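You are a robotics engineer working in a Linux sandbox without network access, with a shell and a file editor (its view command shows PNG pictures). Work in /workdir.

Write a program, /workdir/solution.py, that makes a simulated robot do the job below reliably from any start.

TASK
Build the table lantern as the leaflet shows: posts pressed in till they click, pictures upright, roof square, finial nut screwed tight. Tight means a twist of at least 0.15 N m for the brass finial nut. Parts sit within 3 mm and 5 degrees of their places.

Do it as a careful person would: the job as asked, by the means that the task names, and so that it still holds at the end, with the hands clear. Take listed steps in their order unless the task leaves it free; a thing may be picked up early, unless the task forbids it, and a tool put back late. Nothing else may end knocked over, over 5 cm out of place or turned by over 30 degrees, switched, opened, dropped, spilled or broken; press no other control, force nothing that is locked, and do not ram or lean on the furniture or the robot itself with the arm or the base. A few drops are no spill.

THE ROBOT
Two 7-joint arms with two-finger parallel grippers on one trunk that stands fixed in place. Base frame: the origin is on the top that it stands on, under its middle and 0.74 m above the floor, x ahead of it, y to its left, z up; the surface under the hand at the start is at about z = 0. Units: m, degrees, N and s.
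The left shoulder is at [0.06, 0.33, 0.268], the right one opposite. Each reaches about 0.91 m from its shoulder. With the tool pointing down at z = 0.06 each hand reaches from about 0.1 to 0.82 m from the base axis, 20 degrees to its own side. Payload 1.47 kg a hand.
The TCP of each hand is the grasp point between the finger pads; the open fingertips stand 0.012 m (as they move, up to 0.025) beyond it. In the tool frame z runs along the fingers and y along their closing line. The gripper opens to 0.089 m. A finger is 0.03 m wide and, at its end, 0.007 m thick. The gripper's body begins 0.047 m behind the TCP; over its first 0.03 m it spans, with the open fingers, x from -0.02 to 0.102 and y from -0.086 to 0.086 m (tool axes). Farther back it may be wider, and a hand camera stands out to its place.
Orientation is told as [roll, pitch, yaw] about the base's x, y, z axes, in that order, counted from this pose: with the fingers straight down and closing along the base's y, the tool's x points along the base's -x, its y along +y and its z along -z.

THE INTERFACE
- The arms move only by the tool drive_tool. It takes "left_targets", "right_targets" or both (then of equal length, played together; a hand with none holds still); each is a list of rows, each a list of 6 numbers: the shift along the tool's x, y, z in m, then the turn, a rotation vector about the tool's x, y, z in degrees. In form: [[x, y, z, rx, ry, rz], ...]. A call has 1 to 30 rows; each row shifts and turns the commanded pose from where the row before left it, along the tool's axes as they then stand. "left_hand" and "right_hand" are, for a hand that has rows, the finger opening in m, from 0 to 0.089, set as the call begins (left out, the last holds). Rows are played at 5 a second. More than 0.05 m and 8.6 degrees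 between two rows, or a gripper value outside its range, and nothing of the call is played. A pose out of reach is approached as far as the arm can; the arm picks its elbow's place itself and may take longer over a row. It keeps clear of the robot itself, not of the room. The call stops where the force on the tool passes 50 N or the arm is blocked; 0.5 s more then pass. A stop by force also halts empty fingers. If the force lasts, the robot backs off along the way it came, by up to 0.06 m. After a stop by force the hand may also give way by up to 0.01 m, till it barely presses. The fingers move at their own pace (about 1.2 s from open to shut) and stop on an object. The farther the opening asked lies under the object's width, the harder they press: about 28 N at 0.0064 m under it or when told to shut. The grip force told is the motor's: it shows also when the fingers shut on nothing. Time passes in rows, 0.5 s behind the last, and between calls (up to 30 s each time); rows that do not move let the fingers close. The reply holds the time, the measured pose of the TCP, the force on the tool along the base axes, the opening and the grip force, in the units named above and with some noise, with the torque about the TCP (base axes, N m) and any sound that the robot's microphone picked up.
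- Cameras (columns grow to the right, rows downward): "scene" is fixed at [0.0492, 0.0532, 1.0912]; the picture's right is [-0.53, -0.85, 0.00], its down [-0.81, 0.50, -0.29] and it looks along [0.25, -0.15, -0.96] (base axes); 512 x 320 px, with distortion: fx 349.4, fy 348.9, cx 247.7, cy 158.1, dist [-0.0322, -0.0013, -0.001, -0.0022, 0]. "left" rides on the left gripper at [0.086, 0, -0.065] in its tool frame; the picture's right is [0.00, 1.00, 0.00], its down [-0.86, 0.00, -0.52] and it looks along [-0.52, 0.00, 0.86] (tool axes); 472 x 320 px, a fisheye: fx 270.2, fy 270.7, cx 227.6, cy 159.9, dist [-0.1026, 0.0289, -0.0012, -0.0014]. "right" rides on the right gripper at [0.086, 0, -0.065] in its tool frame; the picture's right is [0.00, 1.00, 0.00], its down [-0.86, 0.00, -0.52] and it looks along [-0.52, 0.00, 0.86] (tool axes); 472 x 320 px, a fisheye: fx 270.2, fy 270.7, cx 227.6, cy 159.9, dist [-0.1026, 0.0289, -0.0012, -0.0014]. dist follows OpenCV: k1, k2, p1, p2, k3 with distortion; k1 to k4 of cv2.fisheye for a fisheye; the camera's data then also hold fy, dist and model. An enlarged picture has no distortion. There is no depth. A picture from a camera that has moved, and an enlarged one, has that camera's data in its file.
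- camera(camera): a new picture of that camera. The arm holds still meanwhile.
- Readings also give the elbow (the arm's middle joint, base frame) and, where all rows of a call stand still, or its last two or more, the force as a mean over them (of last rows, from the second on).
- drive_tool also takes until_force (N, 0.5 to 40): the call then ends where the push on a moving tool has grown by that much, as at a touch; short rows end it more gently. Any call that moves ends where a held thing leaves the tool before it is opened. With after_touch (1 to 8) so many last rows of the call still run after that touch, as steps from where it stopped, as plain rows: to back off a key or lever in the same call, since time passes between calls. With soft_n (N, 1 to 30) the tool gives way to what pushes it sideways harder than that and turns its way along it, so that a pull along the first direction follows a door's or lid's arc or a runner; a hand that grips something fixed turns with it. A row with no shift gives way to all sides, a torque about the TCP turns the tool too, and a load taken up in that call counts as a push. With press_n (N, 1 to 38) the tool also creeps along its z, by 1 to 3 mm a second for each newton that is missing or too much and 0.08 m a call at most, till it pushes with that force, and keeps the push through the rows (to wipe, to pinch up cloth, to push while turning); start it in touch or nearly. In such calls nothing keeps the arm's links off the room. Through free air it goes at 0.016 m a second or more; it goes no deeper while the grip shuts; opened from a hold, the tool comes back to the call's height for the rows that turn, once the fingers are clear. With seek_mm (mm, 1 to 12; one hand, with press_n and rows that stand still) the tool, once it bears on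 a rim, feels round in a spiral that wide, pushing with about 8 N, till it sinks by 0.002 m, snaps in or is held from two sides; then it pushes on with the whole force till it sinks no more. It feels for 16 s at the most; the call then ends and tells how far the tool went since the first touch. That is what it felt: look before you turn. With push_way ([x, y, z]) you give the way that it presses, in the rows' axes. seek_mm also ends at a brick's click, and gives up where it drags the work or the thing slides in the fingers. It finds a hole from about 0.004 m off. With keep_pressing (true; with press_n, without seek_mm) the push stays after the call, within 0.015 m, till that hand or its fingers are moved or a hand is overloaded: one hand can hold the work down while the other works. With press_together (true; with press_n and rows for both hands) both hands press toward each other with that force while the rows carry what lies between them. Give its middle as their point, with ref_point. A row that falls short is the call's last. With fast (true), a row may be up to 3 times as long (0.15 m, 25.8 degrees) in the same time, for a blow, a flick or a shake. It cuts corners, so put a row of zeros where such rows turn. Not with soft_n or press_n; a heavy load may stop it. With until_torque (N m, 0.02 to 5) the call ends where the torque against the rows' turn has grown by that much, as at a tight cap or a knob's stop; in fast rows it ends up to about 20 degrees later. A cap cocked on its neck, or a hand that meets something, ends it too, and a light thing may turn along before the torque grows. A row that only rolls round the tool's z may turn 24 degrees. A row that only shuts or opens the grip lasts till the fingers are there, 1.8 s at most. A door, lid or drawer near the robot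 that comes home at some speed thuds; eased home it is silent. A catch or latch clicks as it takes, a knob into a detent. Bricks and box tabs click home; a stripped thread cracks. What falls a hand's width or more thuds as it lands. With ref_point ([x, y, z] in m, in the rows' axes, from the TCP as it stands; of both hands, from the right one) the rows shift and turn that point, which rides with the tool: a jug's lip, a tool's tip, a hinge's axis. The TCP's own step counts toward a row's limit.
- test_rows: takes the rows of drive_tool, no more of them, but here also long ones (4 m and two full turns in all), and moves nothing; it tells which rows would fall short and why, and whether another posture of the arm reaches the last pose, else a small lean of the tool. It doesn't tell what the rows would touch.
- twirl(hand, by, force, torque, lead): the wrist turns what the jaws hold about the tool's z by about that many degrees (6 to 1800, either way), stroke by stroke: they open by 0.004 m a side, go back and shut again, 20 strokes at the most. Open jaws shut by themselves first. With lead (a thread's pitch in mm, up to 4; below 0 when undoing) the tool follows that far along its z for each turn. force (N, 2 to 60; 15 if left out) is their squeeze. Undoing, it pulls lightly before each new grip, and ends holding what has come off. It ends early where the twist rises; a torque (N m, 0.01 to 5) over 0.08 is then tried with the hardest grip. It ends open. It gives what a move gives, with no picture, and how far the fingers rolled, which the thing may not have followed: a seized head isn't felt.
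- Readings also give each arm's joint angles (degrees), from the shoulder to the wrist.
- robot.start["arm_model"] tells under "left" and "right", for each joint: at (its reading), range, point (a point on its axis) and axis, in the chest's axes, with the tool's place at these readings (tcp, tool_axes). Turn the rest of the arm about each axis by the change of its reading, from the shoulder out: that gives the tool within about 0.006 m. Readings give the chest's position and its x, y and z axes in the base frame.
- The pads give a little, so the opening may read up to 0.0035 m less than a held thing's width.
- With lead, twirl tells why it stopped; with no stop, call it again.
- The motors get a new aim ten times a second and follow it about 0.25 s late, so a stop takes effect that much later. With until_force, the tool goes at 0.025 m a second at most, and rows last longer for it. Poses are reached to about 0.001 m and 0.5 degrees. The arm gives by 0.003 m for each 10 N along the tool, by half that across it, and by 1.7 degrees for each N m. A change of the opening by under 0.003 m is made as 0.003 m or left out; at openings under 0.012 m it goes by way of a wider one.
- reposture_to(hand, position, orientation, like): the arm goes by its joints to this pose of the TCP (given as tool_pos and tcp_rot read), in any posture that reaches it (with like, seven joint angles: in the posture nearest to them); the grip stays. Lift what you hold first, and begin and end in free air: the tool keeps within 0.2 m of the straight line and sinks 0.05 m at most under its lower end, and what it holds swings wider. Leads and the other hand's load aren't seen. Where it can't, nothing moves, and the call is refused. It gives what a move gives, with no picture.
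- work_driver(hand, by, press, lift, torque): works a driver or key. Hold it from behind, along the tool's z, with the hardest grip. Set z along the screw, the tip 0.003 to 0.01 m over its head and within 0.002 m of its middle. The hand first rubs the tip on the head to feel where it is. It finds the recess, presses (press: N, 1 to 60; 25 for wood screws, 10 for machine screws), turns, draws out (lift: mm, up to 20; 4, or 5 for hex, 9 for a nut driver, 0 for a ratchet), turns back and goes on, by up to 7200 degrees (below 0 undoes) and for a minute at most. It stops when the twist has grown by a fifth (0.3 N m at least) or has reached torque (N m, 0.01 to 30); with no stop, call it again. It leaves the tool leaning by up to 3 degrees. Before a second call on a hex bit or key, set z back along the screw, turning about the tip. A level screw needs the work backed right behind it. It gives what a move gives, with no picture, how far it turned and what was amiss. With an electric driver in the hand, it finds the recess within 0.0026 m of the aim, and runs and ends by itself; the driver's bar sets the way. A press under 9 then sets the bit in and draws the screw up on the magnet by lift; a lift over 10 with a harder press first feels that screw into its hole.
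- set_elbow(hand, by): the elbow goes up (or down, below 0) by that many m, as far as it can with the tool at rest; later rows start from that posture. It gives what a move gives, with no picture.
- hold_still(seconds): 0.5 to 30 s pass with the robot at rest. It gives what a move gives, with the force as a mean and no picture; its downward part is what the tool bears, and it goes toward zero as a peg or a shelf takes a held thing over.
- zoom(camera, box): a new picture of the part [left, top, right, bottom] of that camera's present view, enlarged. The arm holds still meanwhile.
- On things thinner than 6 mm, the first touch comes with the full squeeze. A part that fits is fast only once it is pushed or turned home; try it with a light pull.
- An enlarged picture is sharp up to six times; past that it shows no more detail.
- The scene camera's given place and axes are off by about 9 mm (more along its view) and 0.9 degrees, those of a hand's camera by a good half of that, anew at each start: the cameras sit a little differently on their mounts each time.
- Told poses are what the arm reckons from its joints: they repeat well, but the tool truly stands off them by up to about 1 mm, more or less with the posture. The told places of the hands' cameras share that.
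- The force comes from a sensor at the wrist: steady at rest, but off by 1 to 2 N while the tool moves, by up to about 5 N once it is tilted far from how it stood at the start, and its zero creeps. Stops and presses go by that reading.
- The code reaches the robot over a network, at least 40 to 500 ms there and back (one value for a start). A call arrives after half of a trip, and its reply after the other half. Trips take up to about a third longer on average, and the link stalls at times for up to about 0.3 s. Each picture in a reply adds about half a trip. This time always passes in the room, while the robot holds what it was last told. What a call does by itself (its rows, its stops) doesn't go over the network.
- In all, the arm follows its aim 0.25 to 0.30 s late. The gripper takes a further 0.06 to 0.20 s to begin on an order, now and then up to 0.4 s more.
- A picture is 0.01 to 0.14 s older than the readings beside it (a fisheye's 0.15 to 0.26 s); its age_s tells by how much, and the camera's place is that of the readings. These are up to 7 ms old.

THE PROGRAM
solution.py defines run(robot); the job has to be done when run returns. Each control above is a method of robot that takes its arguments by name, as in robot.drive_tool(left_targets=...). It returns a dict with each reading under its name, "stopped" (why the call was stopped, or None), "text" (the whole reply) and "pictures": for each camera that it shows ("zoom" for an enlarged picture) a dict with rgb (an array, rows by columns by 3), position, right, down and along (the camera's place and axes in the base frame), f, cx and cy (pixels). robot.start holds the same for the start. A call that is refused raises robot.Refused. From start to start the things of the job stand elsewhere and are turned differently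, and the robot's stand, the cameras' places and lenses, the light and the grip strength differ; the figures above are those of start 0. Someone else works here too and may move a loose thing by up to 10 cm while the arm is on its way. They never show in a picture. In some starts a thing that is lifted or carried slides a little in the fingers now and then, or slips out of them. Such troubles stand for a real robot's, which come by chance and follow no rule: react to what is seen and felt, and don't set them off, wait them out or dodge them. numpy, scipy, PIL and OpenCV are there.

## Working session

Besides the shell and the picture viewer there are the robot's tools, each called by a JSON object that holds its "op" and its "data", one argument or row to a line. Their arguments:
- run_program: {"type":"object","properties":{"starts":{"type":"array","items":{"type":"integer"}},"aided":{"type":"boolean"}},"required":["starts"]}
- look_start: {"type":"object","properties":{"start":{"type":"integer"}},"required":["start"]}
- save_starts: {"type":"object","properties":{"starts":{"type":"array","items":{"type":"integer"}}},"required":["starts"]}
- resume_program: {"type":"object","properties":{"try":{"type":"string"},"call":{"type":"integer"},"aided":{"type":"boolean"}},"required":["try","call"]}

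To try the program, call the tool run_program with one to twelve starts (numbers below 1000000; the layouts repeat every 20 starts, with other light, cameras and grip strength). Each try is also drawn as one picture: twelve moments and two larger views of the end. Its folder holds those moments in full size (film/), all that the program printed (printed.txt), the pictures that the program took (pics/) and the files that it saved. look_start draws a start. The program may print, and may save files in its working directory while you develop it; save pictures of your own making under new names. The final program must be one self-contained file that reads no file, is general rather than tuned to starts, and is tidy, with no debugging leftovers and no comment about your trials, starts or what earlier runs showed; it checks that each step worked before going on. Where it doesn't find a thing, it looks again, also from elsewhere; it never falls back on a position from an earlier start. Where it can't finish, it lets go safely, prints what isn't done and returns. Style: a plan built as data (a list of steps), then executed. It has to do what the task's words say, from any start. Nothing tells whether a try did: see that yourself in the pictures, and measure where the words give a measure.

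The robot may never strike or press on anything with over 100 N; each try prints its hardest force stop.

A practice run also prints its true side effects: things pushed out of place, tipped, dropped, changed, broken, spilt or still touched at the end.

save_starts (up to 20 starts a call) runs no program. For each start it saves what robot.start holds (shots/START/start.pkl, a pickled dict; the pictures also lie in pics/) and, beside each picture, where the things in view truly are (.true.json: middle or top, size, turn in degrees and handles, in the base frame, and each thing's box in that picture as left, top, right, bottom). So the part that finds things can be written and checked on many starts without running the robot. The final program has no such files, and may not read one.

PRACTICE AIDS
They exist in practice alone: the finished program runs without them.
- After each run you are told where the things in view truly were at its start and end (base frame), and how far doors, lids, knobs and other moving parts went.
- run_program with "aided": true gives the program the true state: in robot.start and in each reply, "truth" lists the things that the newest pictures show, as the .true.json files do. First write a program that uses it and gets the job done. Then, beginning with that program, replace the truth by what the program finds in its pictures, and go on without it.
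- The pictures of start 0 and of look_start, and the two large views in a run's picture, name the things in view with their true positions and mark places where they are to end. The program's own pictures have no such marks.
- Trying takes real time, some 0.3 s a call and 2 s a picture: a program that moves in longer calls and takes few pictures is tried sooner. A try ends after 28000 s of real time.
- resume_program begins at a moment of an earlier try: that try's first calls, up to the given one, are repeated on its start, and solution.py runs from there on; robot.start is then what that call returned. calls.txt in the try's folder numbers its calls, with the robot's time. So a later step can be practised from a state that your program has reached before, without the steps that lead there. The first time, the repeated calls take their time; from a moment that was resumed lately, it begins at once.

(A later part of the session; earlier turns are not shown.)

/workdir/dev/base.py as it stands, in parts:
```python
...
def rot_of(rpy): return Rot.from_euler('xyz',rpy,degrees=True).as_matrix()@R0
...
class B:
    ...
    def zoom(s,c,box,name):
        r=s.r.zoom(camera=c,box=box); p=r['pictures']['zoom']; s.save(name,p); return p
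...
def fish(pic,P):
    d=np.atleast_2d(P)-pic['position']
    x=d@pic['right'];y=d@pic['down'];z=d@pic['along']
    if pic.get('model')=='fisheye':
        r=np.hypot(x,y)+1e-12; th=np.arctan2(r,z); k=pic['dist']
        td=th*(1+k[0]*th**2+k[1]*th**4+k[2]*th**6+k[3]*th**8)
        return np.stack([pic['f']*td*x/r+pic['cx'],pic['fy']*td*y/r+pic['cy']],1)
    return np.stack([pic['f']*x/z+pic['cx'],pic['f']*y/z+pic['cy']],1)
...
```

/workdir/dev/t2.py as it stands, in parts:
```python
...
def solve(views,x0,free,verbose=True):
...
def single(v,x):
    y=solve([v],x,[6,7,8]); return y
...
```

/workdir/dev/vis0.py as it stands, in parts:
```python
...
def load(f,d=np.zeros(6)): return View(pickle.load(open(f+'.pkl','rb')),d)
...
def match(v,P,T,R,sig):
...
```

View /workdir/v/a.png

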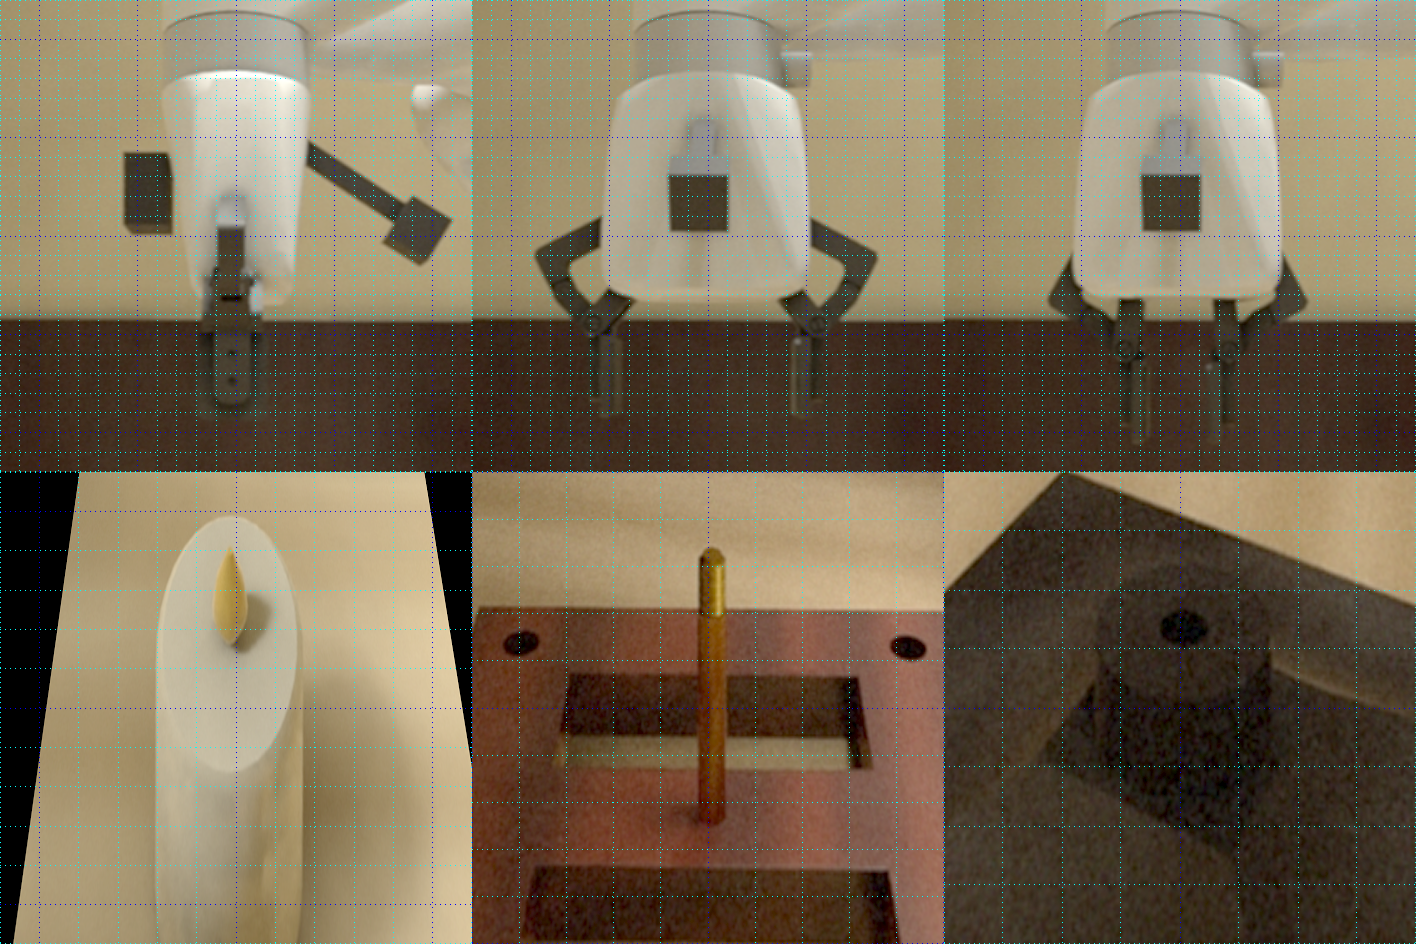

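View /workdir/v/b.png

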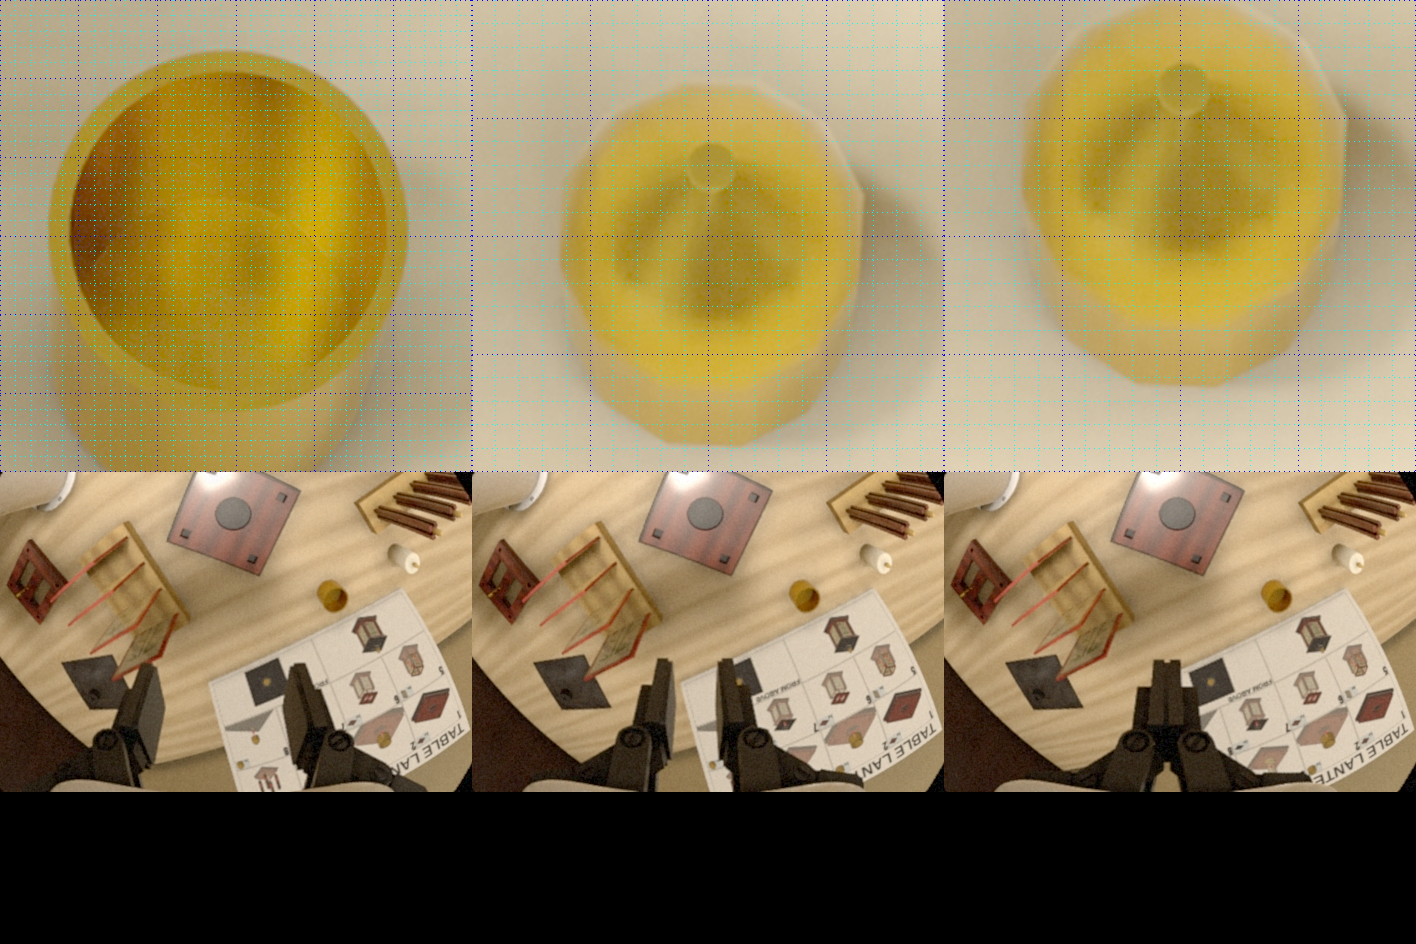

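```bash
cd /workdir
mkdir -p dev/src; cat > dev/src/a_geom.py <<'EOF'
"""Builds the table lantern of the leaflet: socket, candle, posts, panels, top frame, roof, nut.

Parts are found in the hand cameras by colour and measured by fitting their edges. Each camera is
first calibrated on the lantern's base. Lengths are in metres, angles in radians unless named.
"""
import itertools
from collections import namedtuple

import cv2
import numpy as np
from scipy.spatial import ConvexHull
from scipy.spatial.transform import Rotation

DEG = np.pi / 180
QUARTER = np.pi / 2
MM = 0.001


class Trouble(Exception):
    """A step went wrong in a way that a fresh attempt may mend."""


# ---------------------------------------------------------------- poses (4 x 4 matrices)

def pose_of(position=(0, 0, 0), turn=(0, 0, 0)):
    pose = np.eye(4)
    pose[:3, :3] = Rotation.from_rotvec(np.array(turn, float)).as_matrix()
    pose[:3, 3] = position
    return pose


def flat(x=0.0, y=0.0, z=0.0, yaw=0.0):
    return pose_of((x, y, z), (0, 0, yaw))


def inverse(pose):
    return np.linalg.inv(pose)


def carry(pose, points):
    return np.asarray(points, float) @ pose[:3, :3].T + pose[:3, 3]


def shifted(pose, shift):
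    return pose_of(shift) @ pose


def raised(pose, height):
    return shifted(pose, (0, 0, height))


def turn_of(pose):
    return Rotation.from_matrix(pose[:3, :3]).as_rotvec()


def yaw_of(pose):
    return np.arctan2(pose[1, 0] - pose[0, 1], pose[0, 0] + pose[1, 1])


def lean_of(pose):
    return np.arccos(np.clip(pose[2, 2], -1, 1))


def wrap(angle, period=2 * np.pi):
    return (angle + period / 2) % period - period / 2


def apart(a, b):
    """Distance between two poses, seen from above."""
    return np.hypot(*(a[:2, 3] - b[:2, 3]))


DOWN = np.diag([-1.0, 1, -1, 1])        # the tool with its fingers down, closing along y
CORNERS = [(1, 1), (-1, 1), (-1, -1), (1, -1)]


# ---------------------------------------------------------------- shapes of the parts

def line(a, b, count, trim=0.1):
    """Samples of a straight edge: rows of point and direction."""
    a, b = np.array(a, float), np.array(b, float)
    steps = np.linspace(trim, 1 - trim, count)[:, None]
    return np.hstack([a + (b - a) * steps, np.tile((b - a) / np.linalg.norm(b - a), (count, 1))])


def outline(half_x, half_y, z, count, at=(0, 0), trim=0.1):
    ends = [(at[0] + i * half_x, at[1] + j * half_y, z) for i, j in CORNERS]
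    return np.vstack([line(ends[k - 1], ends[k], count, trim) for k in range(4)])


def ring(radius, z, count, at=(0, 0)):
    a = np.arange(count) * 2 * np.pi / count
    return np.column_stack([at[0] + radius * np.cos(a), at[1] + radius * np.sin(a), np.full(count, z),
                            -np.sin(a), np.cos(a), np.zeros(count)])


def block(half_x, half_y, low, high, at=(0, 0)):
    return np.array([(at[0] + i * half_x, at[1] + j * half_y, z) for i, j in CORNERS for z in (low, high)])


def drum(*levels, at=(0, 0)):
    """Corner points of a round body, from pairs of radius and height."""
    return np.vstack([ring(radius, z, 20, at)[:, :3] for radius, z in levels])


class Shape:
    """A rigid thing, given in mm: its sharp edges, its upright round walls and its convex solids."""

    def __init__(self, edges, solids, walls=()):
        self.edges = np.vstack(edges) * [MM, MM, MM, 1, 1, 1] if edges else np.zeros((0, 6))
        self.walls = [np.array(wall) * MM for wall in walls]
        self.solids = [solid * MM for solid in solids]
        self.faces = [np.unique(ConvexHull(solid).equations.round(7), axis=0) for solid in self.solids]
        self.points = np.vstack(self.solids)
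        self.top = self.points[:, 2].max()
        self.radius = np.hypot(*self.points[:, :2].T).max()

    def samples(self, eye):
        """The edges, with the outlines of the round walls as they show from the eye."""
        rows = [self.edges]
        for radius, low, high in self.walls:
            spread = np.arccos(min(1.0, radius / (np.hypot(*eye[:2]) + 1e-9)))
            if np.hypot(*eye[:2]) > 0.15 * abs(eye[2] - high) + radius:
                for a in np.arctan2(eye[1], eye[0]) + np.array([-spread, spread]):
                    x, y = radius * np.cos(a), radius * np.sin(a)
                    rows.append(line((x, y, low), (x, y, high), 8))
        return np.vstack(rows)

    def hides(self, points, eye):
        """Which of the points lie behind this shape, seen from the eye; all in its own frame."""
        hidden = np.zeros(len(points), bool)
        for faces in self.faces:
            start = points @ faces[:, :3].T + faces[:, 3] + 0.25 * MM
            slope = (eye - points) @ faces[:, :3].T
            cross = -start / np.where(np.abs(slope) < 1e-12, 1e-12, slope)
            enters = np.where(slope < 0, cross, 0).max(axis=1)
            leaves = np.where(slope >= 0, cross, 1).min(axis=1)
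            hidden |= np.maximum(enters, 0) < np.minimum(leaves, 1)
        return hidden


def post_edges():
    edges = [ring(2.2, 167, 10), ring(4, 163, 12), outline(6, 6, 0, 4)]
    for i, j in CORNERS:
        edges.append(outline(3.2, 3.2, 153.7, 3, at=(5.8 * i, 5.8 * j), trim=0.25))
        edges.append(line((8.8 * i, 8.8 * j, 14), (8.8 * i, 8.8 * j, 154), 14, 0.03))
        edges.append(line((6 * i, 6 * j, 0), (6 * i, 6 * j, 14), 3))
        edges.append(line((3 * i, 9 * j, 14), (9 * i, 9 * j, 14), 2, 0.3))
        edges.append(line((9 * i, 3 * j, 14), (9 * i, 9 * j, 14), 2, 0.3))
    return edges


HOLES = [(50 * i, 50 * j) for i, j in CORNERS]
BASE = Shape([outline(68, 68, 30, 16, trim=0.05), ring(24, 30, 32)]
             + [outline(6.3, 6.3, 30, 4, hole, 0.25) for hole in HOLES],
             [block(68, 68, 12, 30), block(75, 75, 0, 12)])
SOCKET = Shape([ring(23, 34, 40), ring(20, 34, 40), ring(23, 0, 40)],
               [drum((23, 0), (23, 34))], walls=[(23, 0, 34)])
CANDLE = Shape([ring(18.2, 56, 40), ring(18.5, 0.5, 40)],
               [drum((18.5, 0), (18.5, 56)), drum((3, 56), (5, 66), (1, 80))], walls=[(18.5, 0, 56)])
POST = Shape(post_edges(),
             [block(6, 6, 0, 14), block(5, 5, 14, 154), drum((4, 154), (4, 163), (2.2, 167))]
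             + [block(3.2, 3.2, 14, 154, (5.8 * i, 5.8 * j)) for i, j in CORNERS], walls=[(4, 154, 163)])
PANEL = Shape([line((-44.5, 2 * j, z), (44.5, 2 * j, z), 16, 0.03) for j in (-1, 1) for z in (0, 139)]
              + [line((44.5 * i, -2, z), (44.5 * i, 2, z), 4, 0.25) for i in (-1, 1) for z in (0, 139)]
              + [line((44.5 * i, 2 * j, 0), (44.5 * i, 2 * j, 139), 14, 0.03) for i, j in CORNERS],
              [block(44.5, 2, 0, 139)])
FRAME = Shape([outline(64, 64, 12, 16, trim=0.05), outline(64, 64, 0, 8)]
              + [outline(14, 36, 12, 8, (26 * i, 0)) for i in (-1, 1)]
              + [ring(4.8, 12, 12, hole) for hole in HOLES],
              [block(12, 64, 0, 12, (x, 0)) for x in (-52, 0, 52)]
              + [block(64, 14, 0, 12, (0, y)) for y in (-50, 50)] + [drum((3, 12), (3, 72))], walls=[(3, 12, 71)])
ROOF = Shape([outline(75, 75, 3, 20, trim=0.03), ring(4, 44, 16), ring(15, 44, 16)],
             [np.vstack([block(75, 75, 0, 3), block(18, 18, 20, 21)]), drum((15, 20), (15, 44))])
NUT = Shape([ring(12.8, 0, 36), ring(12.8, 17, 36), ring(2, 30, 8)],
            [drum((12.8, 0), (12.8, 17), (9, 24), (2, 30))], walls=[(12.8, 0, 17)])
POST_HOLDER = Shape([outline(100, 30, 22, 16)], [block(100, 30, 0, 22)])
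PANEL_HOLDER = Shape([outline(50, 95, 30, 16)], [block(50, 95, 0, 30)])


def fingertip(opening):
    """How far the fingertips stand beyond the TCP."""
    return 0.0255 - 0.0135 * ((opening - 0.012) / 0.077) ** 2


def finger_shape(opening):
    """The fingers in the tool's frame, a little swollen, for telling what they hide."""
    gap, tip = opening / 2 / MM, fingertip(opening) / MM
    solids = []
    for side in (-1, 1):
        solids.append(block(17, 5, tip - 44, tip + 2, (0, side * (gap + 4))))
        solids.append(block(14, 9, tip - 50, tip - 2, (0, side * (gap + 9))))
        solids.append(block(19, 45, -60, tip - 38, (0, side * (gap + 41))))
    return Shape([], solids)


EOF
cat > dev/src/b_vision.py <<'EOF'
# ---------------------------------------------------------------- pictures and edge fitting

Item = namedtuple("Item", "shape pose")
Fit = namedtuple("Fit", "pose score count")

SLIDE = (0, 1, 5)                       # freedoms of a pose: shifts along x, y, z, then turns about them
SPOT = (0, 1)


class View:
    """A picture with its camera; `mount` is the correction of the camera's told pose."""

    def __init__(self, picture, mount, in_front=()):
        axes = np.column_stack([picture["right"], picture["down"], picture["along"]])
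        self.told = pose_of(picture["position"], Rotation.from_matrix(axes).as_rotvec())
        self.focal = np.array([picture["f"], picture.get("fy", picture["f"])])
        self.centre = np.array([picture["cx"], picture["cy"]])
        self.fisheye = picture["dist"] if picture.get("model") == "fisheye" else None
        self.rgb = np.asarray(picture["rgb"])
        self.size = np.array(self.rgb.shape[1::-1])
        self.tone = 16 * np.sqrt(self.rgb.astype(np.float32) + 8)
        self.smooth = cv2.GaussianBlur(self.tone, (0, 0), 1.0)
        self.in_front = list(in_front)
        self.set_mount(mount)

    def set_mount(self, mount):
        self.pose = self.told @ pose_of(mount[:3], mount[3:])
        self.eye = self.pose[:3, 3]

    def project(self, points):
        local = (points - self.eye) @ self.pose[:3, :3]
        if self.fisheye is None:
            scale = 1 / np.maximum(local[..., 2], 1e-6)
        else:
            radius = np.hypot(local[..., 0], local[..., 1]) + 1e-12
            angle = np.minimum(np.arctan2(radius, local[..., 2]), 1.4)
            scale = angle * np.polyval([*self.fisheye[::-1], 1], angle ** 2) / radius
        return local[..., :2] * scale[..., None] * self.focal + self.centre

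    def pixel_size(self, point):
        return np.linalg.norm(point - self.eye) / self.focal[0]

    def shows(self, points, items=()):
        """Which of the points are in the picture and behind none of the items."""
        pixels = self.project(points)
        seen = np.all((pixels > 4) & (pixels < self.size - 5), axis=1)
        for shape, pose in [*items, *self.in_front]:
            back = inverse(pose)
            seen[seen] = ~shape.hides(carry(back, points[seen]), carry(back, self.eye))
        return seen

    def visible_edges(self, item, others):
        """The item's edge samples that show, in its own frame."""
        edges = item.shape.samples(carry(inverse(item.pose), self.eye))
        return edges[self.shows(carry(item.pose, edges[:, :3]), [item, *others])]

    def project_edges(self, edges, pose):
        """Pixels of the edge samples, and the edges' normals in the picture."""
        pixels = self.project(carry(pose, edges[:, :3]))
        along = self.project(carry(pose, edges[:, :3] + 0.1 * MM * edges[:, 3:])) - pixels
        along /= np.linalg.norm(along, axis=1, keepdims=True) + 1e-12
        return pixels, along[:, ::-1] * [-1, 1]

    def edge_offsets(self, pixels, normals, spread):
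        """How far along each normal the likeliest edge lies, and how strong it is."""
        steps = np.arange(-2 * spread - 2, 2 * spread + 2.1, 0.5)
        across = pixels[:, None] + normals[:, None] * steps[None, :, None]
        profile = sum(sample(self.smooth, across + k * (normals[:, ::-1] * [1, -1])[:, None]) for k in (-2, 0, 2))
        slope = np.linalg.norm(profile[:, 2:] - profile[:, :-2], axis=2) / 3
        before, here, after, steps = slope[:, :-2], slope[:, 1:-1], slope[:, 2:], steps[2:-2]
        merit = ((here >= before) & (here > after)) * here ** 0.7 * np.exp(-0.5 * (steps / spread) ** 2)
        best = np.arange(len(pixels)), merit.argmax(axis=1)
        bend = np.minimum(before[best] - 2 * here[best] + after[best], -1e-6)
        offset = steps[best[1]] + np.clip(0.25 * (before[best] - after[best]) / bend, -0.5, 0.5)
        return offset, here[best] * (merit[best] > 0)

    def edge_maps(self, blur):
        """Edge strength across each of eight directions."""
        image = cv2.GaussianBlur(self.tone, (0, 0), max(1.0, blur / 2))
        dx, dy = (cv2.Sobel(image, cv2.CV_32F, *order) / 8 for order in ((1, 0), (0, 1)))
        maps = []
        for a in np.arange(8) * np.pi / 8:
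            across = np.linalg.norm(dx * np.cos(a) + dy * np.sin(a), axis=2)
            along = np.linalg.norm(dy * np.cos(a) - dx * np.sin(a), axis=2)
            strength = np.maximum(across - 0.5 * along, 0)
            maps.append(cv2.GaussianBlur(strength / (strength + 5), (0, 0), max(0.5, blur / 2)))
        return np.array(maps)


def sample(image, pixels):
    pixels = pixels.astype(np.float32)
    return cv2.remap(image, pixels[..., 0], pixels[..., 1], cv2.INTER_LINEAR, borderMode=cv2.BORDER_REPLICATE)


def nudged(pose, change, pivot):
    """The pose shifted and turned in its own axes, about its point `pivot`."""
    return pose @ pose_of(np.add(pivot, change[:3]), change[3:]) @ pose_of(np.negative(pivot))


def grid_search(views, item, others, spans, pivot):
    """The pose, within the span of each freedom, at which the item's edges meet most edges."""
    reach = np.linalg.norm(item.shape.points - pivot, axis=1).max()
    levers = [1, 1, 1, reach, reach, item.shape.radius]
    travel = np.array([spans[k] * levers[k] for k in spans])
    step = max(0.5 * MM, (np.prod(2 * travel) / 3000) ** (1 / len(spans)))
    axes = [np.linspace(-spans[k], spans[k], 2 * int(np.ceil(t / step)) + 1) for k, t in zip(spans, travel)]
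    changes = np.zeros((np.prod([len(axis) for axis in axes]), 6))
    changes[:, list(spans)] = list(itertools.product(*axes))
    turns = Rotation.from_rotvec(changes[:, 3:]).as_matrix()
    total = np.zeros(len(changes))
    for view in views:
        edges = view.visible_edges(item, others)
        if len(edges) == 0:
            continue
        normals = view.project_edges(edges, item.pose)[1]
        way = np.round(np.arctan2(normals[:, 1], normals[:, 0]) * 8 / np.pi).astype(int) % 8
        maps = view.edge_maps(0.7 * step / view.pixel_size(carry(item.pose, pivot)))
        points = (edges[:, :3] - pivot) @ turns.transpose(0, 2, 1) + (pivot + changes[:, None, :3])
        pixels = np.clip(view.project(carry(item.pose, points)).round(), 0, view.size - 1).astype(int)
        total += maps[way, pixels[..., 1], pixels[..., 0]].sum(axis=1)
    return nudged(item.pose, changes[total.argmax()], pivot), step


def edge_weights(offsets, strengths, spread):
    return np.clip(strengths / 8 - 0.2, 0, 1) / (1 + (2 * offsets / spread) ** 2) ** 2


def fit(views, item, spans, others=(), pivot=(0, 0, 0), search=True):
    """Fits an item to the pictures. `spans` tells, for each freedom that it has, how far it may be off.

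    The score is the share of its visible edges that the pictures bear out.
    """
    pivot, free = np.array(pivot, float), list(spans)
    pose, step = grid_search(views, item, others, spans, pivot) if search else (item.pose, 1.0 * MM)
    prior = np.diag([1 / spans[k] ** 2 for k in free])
    moved = np.zeros(len(free))
    for turn, slack in enumerate(np.geomspace(step, 0.3 * MM, 7)):
        if turn % 3 == 0:
            shown = [(view, view.visible_edges(Item(item.shape, pose), others)) for view in views]
            shown = [(view, edges) for view, edges in shown if len(edges)]
        normal, pull, borne = prior.copy(), -prior @ moved, []
        for view, edges in shown:
            spread = max(1.5, slack / view.pixel_size(carry(pose, pivot)))
            pixels, normals = view.project_edges(edges, pose)
            offsets, strengths = view.edge_offsets(pixels, normals, spread)
            slopes = np.column_stack([
                ((view.project(carry(nudged(pose, np.eye(6)[k] * 1e-5, pivot), edges[:, :3])) - pixels)
                 * normals).sum(axis=1) / 1e-5 for k in free])
            weighted = slopes.T * edge_weights(offsets, strengths, spread)
            normal, pull = normal + weighted @ slopes, pull + weighted @ offsets
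            borne += list((np.abs(offsets) < spread) & (strengths > 2.5))
        change = np.zeros(6)
        change[free] = np.linalg.solve(normal, pull)
        moved += change[free]
        pose = nudged(pose, change, pivot)
    return Fit(pose, float(np.mean(borne)) if borne else 0.0, len(borne))


def calibrate(views, base_poses):
    """The camera's mount and the base's pose that agree best with all the views of the base.

    `base_poses` holds the pose fitted to each view alone. Returns the mount, the pose and the misfit.
    """
    matches = []
    for view, pose in zip(views, base_poses):
        edges = view.visible_edges(Item(BASE, pose), ())
        pixels, normals = view.project_edges(edges, pose)
        offsets, strengths = view.edge_offsets(pixels, normals, 1.5)
        matches.append((edges[:, :3], pixels + normals * offsets[:, None], normals,
                        edge_weights(offsets, strengths, 2.0)))
    first = base_poses[0]
    start = np.array([0, 0, 0, 0, 0, 0, *first[:2, 3], yaw_of(first)])

    def misses(x):
        rows = []
        for view, pose, (points, pixels, normals, _) in zip(views, base_poses, matches):
            view.set_mount(x[:6])
            yaw = yaw_of(pose) + wrap(x[8] - yaw_of(pose), QUARTER)
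            rows.append(((view.project(carry(flat(x[6], x[7], 0, yaw), points)) - pixels) * normals).sum(axis=1))
        return np.concatenate(rows)

    weights = np.concatenate([match[3] for match in matches])
    prior = np.diag(1 / np.array([2 * MM] * 3 + [0.3 * DEG] * 3 + [1, 1, 1]) ** 2)
    x = start.copy()
    for _ in range(5):
        miss = misses(x)
        slopes = np.column_stack([(misses(x + 1e-6 * unit) - miss) / 1e-6 for unit in np.eye(9)])
        x -= np.linalg.solve(slopes.T * weights @ slopes + prior, slopes.T * weights @ miss + prior @ (x - start))
    misfit = np.sqrt(weights @ misses(x) ** 2 / weights.sum())
    return x[:6], flat(x[6], x[7], 0, x[8]), misfit


EOF
cat > dev/src/d_hand.py <<'EOF'
# ---------------------------------------------------------------- a hand

STILL = [0.0] * 6
OPEN = 0.089


class Hand:
    """One arm with its gripper and its camera."""

    def __init__(self, robot, name):
        self.robot, self.name = robot, name
        self.side = 1 if name == "left" else -1
        self.shoulder = np.array([0.06, 0.33 * self.side])
        self.mount = np.zeros(6)
        self.read(robot.start)
        self.aim, self.trust = self.pose, 1
        self.lens = View(robot.start["pictures"][name], self.mount)
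        self.camera = inverse(self.pose) @ self.lens.told
        self.load = None                # what it holds, as an Item in the tool's frame

    def read(self, reply):
        turn = Rotation.from_euler("xyz", reply[self.name + "_tcp_rot"], degrees=True).as_rotvec()
        self.pose = pose_of(reply[self.name + "_tool_pos"], turn) @ DOWN
        self.opening = reply[self.name + "_opening"]
        self.force = np.array(reply[self.name + "_force"])
        self.torque = np.array(reply[self.name + "_torque"])
        self.stopped, self.text = reply["stopped"], reply["text"]

    def held(self):
        return Item(self.load.shape, self.pose @ self.load.pose)

    def polar(self, tool):
        """A tool pose as radius, bearing and height from the shoulder, the wrist's twist, and the lean."""
        x, y = tool[:2, 3] - self.shoulder
        bearing, yaw = np.arctan2(y, x), yaw_of(tool @ DOWN)
        twist = (self.side * (yaw - bearing) + 20 * DEG) % (2 * np.pi) - 20 * DEG
        return np.array([np.hypot(x, y), bearing, tool[2, 3], twist, *turn_of(flat(yaw=-yaw) @ tool @ DOWN)])

    def from_polar(self, polar):
        radius, bearing, z, twist = polar[:4]
        x, y = self.shoulder + radius * np.array([np.cos(bearing), np.sin(bearing)])
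        return flat(x, y, z, bearing + self.side * twist) @ pose_of(turn=polar[4:]) @ DOWN

    def arc(self, start, goal, step=0.04):
        """Poses from start to goal that swing round the shoulder and keep the wrist within its range."""
        a, b = self.polar(start), self.polar(goal)
        d = b - a
        length = np.linalg.norm([d[0], d[1] * max(a[0], b[0]), d[2]])
        turning = np.hypot(d[1] + self.side * d[3], np.linalg.norm(d[4:]))
        count = int(np.ceil(max(length / step, turning / (7.5 * DEG), 1)))
        return [self.from_polar(a + d * k / count) for k in range(1, count + 1)]

    @staticmethod
    def straight(start, goal, step=0.02):
        shift, turn = goal[:3, 3] - start[:3, 3], turn_of(inverse(start) @ goal)
        count = int(np.ceil(max(np.linalg.norm(shift) / step, np.linalg.norm(turn) / (5 * DEG), 1)))
        return [shifted(start, shift * k / count) @ pose_of(turn=turn * k / count) for k in range(1, count + 1)]

    def rows_along(self, path):
        steps = [inverse(a) @ b for a, b in zip([self.aim] + path, path)]
        return [[*map(float, step[:3, 3]), *map(float, turn_of(step) / DEG)] for step in steps]

    def follow(self, path, opening=None, **options):
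        """Drives the tool through the poses. Tells whether it got to the last one."""
        if opening is not None:
            options[self.name + "_hand"] = float(np.clip(opening, 0, OPEN))
        for first in range(0, len(path), 30):
            part = path[first:first + 30]
            self.read(self.robot.drive_tool(**{self.name + "_targets": self.rows_along(part)}, **options))
            miss = inverse(part[-1]) @ self.pose
            arrived = np.linalg.norm(miss[:3, 3]) < 4 * MM and np.linalg.norm(turn_of(miss)) < 2 * DEG
            if self.stopped or not arrived or "press_n" in options or "soft_n" in options:
                self.aim, self.trust = self.pose, 1
                return False
            self.aim = part[-1]
            if np.linalg.norm(self.force) < 3 and self.trust < 6:
                self.trust += 1         # after a stop the commanded pose is known only roughly
                self.aim = self.aim @ pose_of(miss[:3, 3] / self.trust, turn_of(miss) / self.trust)
        return True

    def move(self, goal, step=0.02, rest=0, **options):
        return self.follow(self.straight(self.aim, goal, step) + [goal] * rest, **options)

    def grip(self, opening):
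        self.follow([self.aim] * 2, opening)

    def rest(self, seconds=0.5):
        self.read(self.robot.hold_still(seconds=seconds))

    def view_from(self, tool):
        """The camera's model for a tool pose, good for projecting only."""
        self.lens.told = tool @ self.camera
        self.lens.set_mount(self.mount)
        return self.lens

    def look(self, points=None, margin=0.01):
        """A picture, enlarged to the given points if there are any."""
        if points is None:
            picture = self.robot.camera(camera=self.name)["pictures"][self.name]
        else:
            lens = self.view_from(self.pose)
            pixels = np.clip(lens.project(points), 0, lens.size)
            half = max(30, np.ptp(pixels, axis=0).max() / 2 + margin / lens.pixel_size(points.mean(axis=0)))
            half = np.minimum(half, lens.size / 2)
            middle = np.clip((pixels.min(axis=0) + pixels.max(axis=0)) / 2, half, lens.size - half)
            box = [int(v) for v in (*(middle - half), *(middle + half))]
            picture = self.robot.zoom(camera=self.name, box=box)["pictures"]["zoom"]
        view = View(picture, self.mount)
        self.pose = view.told @ inverse(self.camera) if False else self.pose
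        view.in_front = [Item(finger_shape(self.opening), self.pose)]
        return view


EOF
python3 - <<'EOF'
import pickle,numpy as np,sys
sys.path.insert(0,'/workdir/dev')
from base import *
# does the told camera pose carry a finer orientation than tcp_rot?
for h,n in (('right','r'),('left','l')):
  for i in range(5):
    p=pickle.load(open(f'/workdir/runs/005_start0/{n}{i}.pkl','rb')); r=p['read']; R=rot_of(r[h+'_tcp_rot'])
    print(np.round(R.T@(p['position']-r[h+'_tool_pos'])*1e3,2),np.round(R.T@p['along'],4),np.round(R.T@p['right'],4))
EOF
```

```text
[ 86.89   0.1  -64.75] [-5.176e-01  6.000e-04  8.557e-01] [ 1.1e-03  1.0e+00 -1.0e-04]
[ 86.69  -0.09 -64.3 ] [-5.165e-01  5.000e-04  8.563e-01] [ 8.e-04  1.e+00 -1.e-04]
[ 86.31  -0.25 -64.45] [-5.173e-01  2.000e-04  8.559e-01] [9.e-04 1.e+00 4.e-04]
[ 86.05  -0.3  -64.4 ] [-5.169e-01  8.000e-04  8.560e-01] [ 5.e-04  1.e+00 -7.e-04]
[ 86.01  -0.14 -64.35] [-0.5172  0.      0.8559] [1.1e-03 1.0e+00 5.0e-04]
[ 84.89   1.68 -65.5 ] [-5.174e-01 -1.000e-04  8.557e-01] [4.e-04 1.e+00 4.e-04]
[ 84.19   0.15 -65.25] [-5.177e-01  1.000e-04  8.556e-01] [7.e-04 1.e+00 3.e-04]
[ 84.77  -1.19 -65.29] [-0.5169 -0.001   0.856 ] [1.0e-04 1.0e+00 1.2e-03]
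[ 86.43  -1.92 -65.1 ] [-5.177e-01 -5.000e-04  8.555e-01] [-8.e-04  1.e+00  1.e-04]
[ 87.56  -1.19 -65.46] [-0.5162 -0.001   0.8564] [-0.      1.      0.0011]
```

```bash
cd /workdir; cat > dev/t5.py <<'EOF'
from t2 import *
from base import rot_of
import io,contextlib
for h,hn in (('r','right'),('l','left')):
  for mode in (0,1,2):
    views=[]
    for i in range(9):
        p=pickle.load(open(f'runs/005_start0/{h}{i}.pkl','rb')); r=p['read']; R=rot_of(r[hn+'_tcp_rot'])
        if mode>=1: p['position']=r[hn+'_tool_pos']+R@[0.086,0,-0.065]
        if mode==2:
            a=np.arcsin(0.517); p['right']=R@[0,1,0]; p['along']=R@[-np.sin(a),0,np.cos(a)]; p['down']=R@[-np.cos(a),0,-np.sin(a)]
        views.append(View(p))
    x=np.array([0,0,0,0,0,0,0.31,-0.115,np.radians(-52.4),0.0678,0.05,0.0063,0.024,0.03])
    x=solve(views,x,list(range(9)))
    with contextlib.redirect_stdout(io.StringIO()): Y=np.array([single(v,x)[6:9] for v in views])
    print('   ',h,mode,'spread',Y.std(0)*[1e3,1e3,57.3])
EOF
python3 dev/t5.py
```

```text
cam [ 0.496  4.539 -8.751] [-0.309 -0.391 -0.024] pose [ 308.925 -114.574] -52.278336525881556 geo [67.8 50.   6.3 24.  30. ] rms 0.4997270918626232 0.6925402440473347
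    r 0 spread [0.18  0.334 0.045]
cam [ 0.964  3.769 -8.312] [-0.277 -0.314  0.067] pose [ 309.275 -114.65 ] -52.2108271547763 geo [67.8 50.   6.3 24.  30. ] rms 0.5185672452583368 0.6765598863342622
    r 1 spread [0.2   0.325 0.041]
cam [ 1.479  3.55  -8.522] [-0.215 -0.222 -0.023] pose [ 309.235 -114.73 ] -52.3462285599183 geo [67.8 50.   6.3 24.  30. ] rms 0.5030024272742025 0.6897512053641804
    r 2 spread [0.16  0.308 0.063]
cam [-0.946  0.534 -1.349] [-0.43   0.153  0.059] pose [ 312.944 -113.427] -52.333629288363134 geo [67.8 50.   6.3 24.  30. ] rms 0.43147109286515917 0.7513350683421028
    l 0 spread [0.082 0.166 0.038]
cam [ 0.19   0.426 -1.686] [-0.431  0.348  0.025] pose [ 311.455 -114.833] -52.414154939493024 geo [67.8 50.   6.3 24.  30. ] rms 0.4207917989411698 0.7605814751214132
    l 1 spread [0.137 0.081 0.039]
cam [ 0.703  0.347 -1.641] [-0.426  0.453  0.101] pose [ 311.347 -115.051] -52.387396720958954 geo [67.8 50.   6.3 24.  30. ] rms 0.4310510233270912 0.7516988547349994
    l 2 spread [0.106 0.157 0.062]
```

```bash
cd /workdir; python3 - <<'EOF'
import re
p='dev/src/b_vision.py'; s=open(p).read()
s=s.replace('''    """A picture with its camera; `mount` is the correction of the camera's told pose."""

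    def __init__(self, picture, mount, in_front=()):
        axes = np.column_stack([picture["right"], picture["down"], picture["along"]])
        self.told = pose_of(picture["position"], Rotation.from_matrix(axes).as_rotvec())
''','''    """A picture with its camera, whose `told` pose is corrected by `mount`."""

    def __init__(self, picture, told, mount, in_front=()):
        self.told = told
''')
s=s.replace("[2 * MM] * 3 + [0.3 * DEG] * 3","[4 * MM] * 3 + [0.4 * DEG] * 3")
open(p,'w').write(s)
p='dev/src/d_hand.py'; s=open(p).read()
s=s.replace('''        self.lens = View(robot.start["pictures"][name], self.mount)
        self.camera = inverse(self.pose) @ self.lens.told
''','''        picture = robot.start["pictures"][name]
        axes = Rotation.from_matrix(np.column_stack([picture["right"], picture["down"], picture["along"]]))
        self.lens = View(picture, pose_of(picture["position"], axes.as_rotvec()), self.mount)
        self.camera = inverse(self.pose) @ self.lens.told
''')
s=s.replace('''        view = View(picture, self.mount)
        self.pose = view.told @ inverse(self.camera) if False else self.pose
        view.in_front = [Item(finger_shape(self.opening), self.pose)]
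        return view
''','''        return View(picture, self.pose @ self.camera, self.mount, [Item(finger_shape(self.opening), self.pose)])
''')
open(p,'w').write(s)
p='dev/src/a_geom.py'; s=open(p).read()
s=s.replace('''def post_edges():''','''class Group:
    """Several shapes fixed to one another, used like one."""

    def __init__(self, items):
        self.items = list(items)
        self.points = np.vstack([carry(pose, shape.points) for shape, pose in self.items])
        self.top = self.points[:, 2].max()
        self.radius = np.hypot(*self.points[:, :2].T).max()

    def samples(self, eye):
        rows = [(shape.samples(carry(inverse(pose), eye)), pose) for shape, pose in self.items]
        return np.vstack([np.hstack([carry(pose, e[:, :3]), e[:, 3:] @ pose[:3, :3].T]) for e, pose in rows])

    def hides(self, points, eye):
        return np.any([shape.hides(carry(inverse(pose), points), carry(inverse(pose), eye))
                       for shape, pose in self.items], axis=0)


def post_edges():''')
open(p,'w').write(s)
EOF
cat > dev/src/z_dev.py <<'EOF'


# ================================================================ DEV ONLY
import pickle as _pk, os as _os, time as _time
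_fit, _n = fit, [0]
def overlay(view, item, others=(), col=(0, 255, 0), im=None):
    if im is None: im = cv2.resize((255 * (view.rgb / 255.) ** 0.7).astype('uint8'), None, fx=1.5, fy=1.5, interpolation=cv2.INTER_CUBIC)
    e = view.visible_edges(item, others)
    for u in view.project(carry(item.pose, e[:, :3])):
        cv2.circle(im, tuple(int(round((c * 1.5 + .25) * 16)) for c in u), 18, col, -1, cv2.LINE_AA, 4)
    return im
def shape_name(s): return next((k for k, v in globals().items() if v is s), 'group')
def show(p): return f"[{p[0,3]*1e3:.1f} {p[1,3]*1e3:.1f} {p[2,3]*1e3:.1f} | {np.round(turn_of(flat(yaw=-yaw_of(p))@p)[:2]/DEG,2)} yaw {yaw_of(p)/DEG:.2f}]"
SAVE_FITS = True
def fit(views, item, spans, others=(), pivot=(0, 0, 0), search=True):
    r = _fit(views, item, spans, others, pivot, search)
    if SAVE_FITS and getattr(views[0], 'tag', None) is not None:
        _n[0] += 1
        d = inverse(item.pose) @ r.pose; piv = np.array(pivot, float)
        print(f"    fit{_n[0]} {shape_name(item.shape)} pic{views[0].tag} {show(r.pose)} d={np.round((carry(d,piv)-piv)*1e3,1)} {np.round(turn_of(d)/DEG,1)} score {r.score:.2f} n {r.count}")
        _os.makedirs('fits', exist_ok=True)
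        cv2.imwrite(f'fits/{_n[0]}.jpg', overlay(views[0], Item(item.shape, r.pose), others)[..., ::-1])
    return r
_look = Hand.look
def _look2(self, *a, **k):
    v = _look(self, *a, **k); v.tag = self.robot.n; return v
Hand.look = _look2
class Spy:
    def __init__(s, robot):
        s._r = robot; s.start = robot.start; s.Refused = robot.Refused; s.n = 0; s.truth = {}
        s.f = open('log.pkl', 'wb'); _pk.dump(('start', {}, robot.start), s.f)
    def __getattr__(s, name):
        def call(**k):
            try: r = getattr(s._r, name)(**k)
            except s.Refused as e:
                _pk.dump((name, k, ('refused', str(e))), s.f); s.f.flush(); print('   REFUSED', name, e); raise
            s.n += 1; _pk.dump((name, k, r), s.f); s.f.flush()
            if 'truth' in r: s.last_truth = r['truth']
            if name not in ('zoom', 'camera', 'test_rows'):
                h = k.get('hand') or ('left' if 'left_targets' in k else 'right' if 'right_targets' in k else getattr(s, 'h', 'left')); s.h = h
                opts = {a: b for a, b in k.items() if not a.endswith('targets')}
                extra = [l for l in r['text'].split('\n') if not l.startswith(('left_', 'right_', 'chest', 'clock', 'left joints', 'right joints'))]
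                print(f"  #{s.n} {r['clock']:.0f}s {name[:5]} {h[0]} {len(k.get(h+'_targets',[]))} {opts or ''} p={np.round(np.array(r[h+'_tool_pos'])*1e3,1).tolist()} r={r[h+'_tcp_rot']} F={r[h+'_force']} T={r[h+'_torque']} o={r[h+'_opening']*1e3:.1f} g={r[h+'_gripper_force']} {r['stopped'] or ''} {' / '.join(extra)}")
            return r
        return call
_run = run
def run(robot):
    t = _time.process_time()
    try: _run(Spy(robot))
    finally:
        print('cpu', round(_time.process_time() - t)); print('.' * 10)
EOF
cat > dev/build.py <<'EOF'
import sys,glob
parts=sorted(glob.glob('/workdir/dev/src/[a-y]_*.py'))
src=''.join(open(p).read() for p in parts)
extra=[a for a in sys.argv[1:] if a.endswith('.py')]
for e in extra: src+='\n'+open(e).read()
if 'final' not in sys.argv: src+=open('/workdir/dev/src/z_dev.py').read()
compile(src,'solution.py','exec')
open('/workdir/solution.py','w').write(src)
print('built',len(src.split('\n')),'lines')
EOF
cat > dev/mech1.py <<'EOF'
NAMES={'lantern base':BASE,'brass candle socket':SOCKET,'battery candle':CANDLE,'lantern post':POST,'painted panel':PANEL,'lantern top frame':FRAME,'lantern roof':ROOF,'brass finial nut':NUT}
import json,pickle,os
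def truth_items(start=0):
    out=[]
    for t in json.load(open(f'/workdir/shots/{start}/pics/000_scene.true.json'))['things']:
        if t['name'] in NAMES: out.append(Item(NAMES[t['name']],flat(*t['centre'][:2],t['foot_top_z'][0],t['yaw']*DEG)))
    return out
HIGH=0.33
def travel(h,goal,opening=None,high=HIGH,rest=2):
    a=h.aim; up=raised(a,max(0,high-a[2,3])); over=raised(goal,max(0,high-goal[2,3]))
    if apart(a,goal)<0.03: path=h.arc(a,goal)
    else: path=h.straight(a,up,0.03)+h.arc(up,over)+h.straight(over,goal,0.03)
    return h.follow(path+[goal]*rest,opening)
def eye_on(h,P,dist,yaw,pitch=0,off=8):
    R=flat(yaw=yaw)@pose_of(turn=(0,pitch*DEG,0))@DOWN
    cam=R@h.camera; d=cam[:3,:3]@[0,-np.sin(off*DEG),np.cos(off*DEG)]
    return shifted(R,np.array(P)-d*dist-cam[:3,3])
def calib(h,base):
    P=carry(base,[0,0,0.03]); b=np.arctan2(*(P[:2]-h.shoulder)[::-1]); views=[];poses=[]
    for tw,d,pitch in [(50,0.40,0),(110,0.3,0),(170,0.29,20),(230,0.29,0)]:
        travel(h,eye_on(h,P,d,b+h.side*tw*DEG,pitch,10),OPEN,0.23)
        v=h.look(carry(base,BASE.points),0.015); r=fit([v],Item(BASE,base),{0:0.012,1:0.012,2:0.01,5:3*DEG},pivot=(0,0,0.03)); views.append(v); poses.append(r.pose)
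    h.mount,h.base,mis=calibrate(views,poses); print('CAL',h.name,np.round(h.mount[:3]*1e3,2),np.round(h.mount[3:]/DEG,2),show(h.base),mis)
def tool_yaw(h,P,yaw0,period,twist=100):
    b=np.arctan2(*(P[:2]-h.shoulder)[::-1]); want=b+h.side*twist*DEG
    return want+wrap(yaw0-want,period)
def pick(h,item,gz,pre,width,yaw,others=(),spans=None,pivot=None,gyaw=None):
    spans=spans or {0:0.006,1:0.006}; pivot=pivot or (0,0,item.shape.top)
    G=inverse(item.pose)@flat(*carry(item.pose,[0,0,gz]),yaw)@DOWN
    top=carry(item.pose,[0,0,item.shape.top])[2]
    hover=item.pose@G; hover[2,3]=top+0.07
    travel(h,hover,pre)
    v=h.look(carry(item.pose,item.shape.points),0.012); r=fit([v],item,spans,others,pivot)
    pose=r.pose; tool=flat(*carry(pose,[0,0,gz]),yaw+wrap(yaw_of(pose)-yaw_of(item.pose)))@DOWN
    a=tool.copy(); a[2,3]=top+0.03
    h.move(a); h.move(tool,until_force=6); h.grip(0)
    rel=inverse(h.pose)@pose
    x=(rel@[0,0,gz,1])[0]; z=(rel@[0,0,gz,1])[2]
    h.load=Item(item.shape,pose_of((x,0,z))@inverse(G)@inverse(pose_of((0,0,0)))); print('   load',np.round(rel@[0,0,gz,1]*1e3,1),'open',h.opening)
def check_load(h,spans,pivot,others=()):
    it=h.held(); v=h.look(carry(it.pose,it.shape.points),0.008); r=fit([v],it,spans,others,pivot); return inverse(h.pose)@r.pose
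def see_base(h,built,search=True):
    v=h.look(carry(h.base,BASE.points),0.005)
    oth=[Item(s,h.base@p) for s,p in built]+([h.held()] if h.load else [])
    r=fit([v],Item(BASE,h.base),{0:0.003,1:0.003,5:1*DEG},oth,(0,0,0.03)); h.base=r.pose
def aim_for(h,seat,period):
    seat=h.base@seat
    cur=yaw_of(h.held().pose)-yaw_of(h.pose@DOWN)
    y=tool_yaw(h,seat[:3,3],yaw_of(seat)-cur,period)
    return inverse(h.base)@flat(*seat[:3,3],y+cur)
def save_state(name,hands,**k): pickle.dump(dict(hands={h.name:(h.mount,h.base) for h in hands},**k),open(name,'wb'))
EOF
cat > dev/m1.py <<'EOF'
def run(robot):
    L,R=Hand(robot,'left'),Hand(robot,'right'); T=truth_items()
    get=lambda s:[i for i in T if i.shape is s]
    base=get(BASE)[0].pose
    travel(L,flat(0.28,0.42,0.36,0.9)@DOWN); calib(R,base); travel(R,flat(0.28,-0.5,0.36,-1.6)@DOWN); calib(L,base)
    save_state('/workdir/dev/state0.pkl',[L,R])
    h=L; built=[]
    for shape,gz,pre,seatz,rim in [(SOCKET,0.043,0.07,0.012,0.03),(CANDLE,0.060,0.06,0.016,0.048)]:
        it=get(shape)[0]
        pick(h,it,gz,pre,0,(-10 if shape is SOCKET else 170)*DEG,get(POST))
        seat=aim_for(h,flat(0,0,seatz),1e-3)
        travel(h,raised(h.base@seat@inverse(h.load.pose),rim-seatz+0.04))
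        check_load(h,{0:0.003,1:0.003,2:0.003},(0,0,0.03)); see_base(h,built)
        goal=h.base@seat@inverse(h.load.pose)
        h.move(raised(goal,rim-seatz+0.004)); h.move(raised(goal,-0.008),0.004,until_force=5); h.rest()
        print('SEATED',show(inverse(h.base)@h.held().pose))
        built.append(Item(shape,flat(0,0,h.held().pose[2,3]))); h.grip(pre); h.load=None; h.move(raised(h.aim,0.08))
    posts=get(POST)
    for k in range(4):
        it=posts.pop(0)
        pick(h,it,0.134,0.04,0,tool_yaw(h,it.pose[:3,3],yaw_of(it.pose),np.pi),posts,{0:0.006,1:0.006,5:4*DEG},(0,0,0.154))
        h.move(raised(h.aim,0.03),0.006)
        seat=aim_for(h,flat(0.05*CORNERS[k][0],0.05*CORNERS[k][1],0.016),QUARTER)
        travel(h,raised(h.base@seat@inverse(h.load.pose),0.06),high=0.345)
        check_load(h,{0:0.003,1:0.003,2:0.002,3:1*DEG,4:1*DEG},(0,0,0.134)); see_base(h,built)
        goal=h.base@seat@inverse(h.load.pose)
        h.move(raised(goal,0.018),rest=1); print('  above',show(inverse(h.base@seat)@h.held().pose))
        h.move(raised(goal,-0.003),0.003,until_force=5); print('  touch',show(inverse(h.base@seat)@h.held().pose))
        h.follow([h.aim]*10,press_n=30,seek_mm=3); print('  pressed',show(inverse(h.base@seat)@h.held().pose))
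        h.rest(); h.grip(0.035); h.load=None; h.move(raised(h.aim,0.1),rest=2)
        v=h.look(carry(h.base@seat,POST.points)); fit([v],Item(POST,h.base@seat),{0:0.004,1:0.004,2:0.003,5:3*DEG},pivot=(0,0,0.154))
        built.append(Item(POST,seat))
    travel(L,flat(0.28,0.42,0.36,0.9)@DOWN)
EOF
python3 dev/build.py dev/mech1.py dev/m1.py
```

```text
built 655 lines
```

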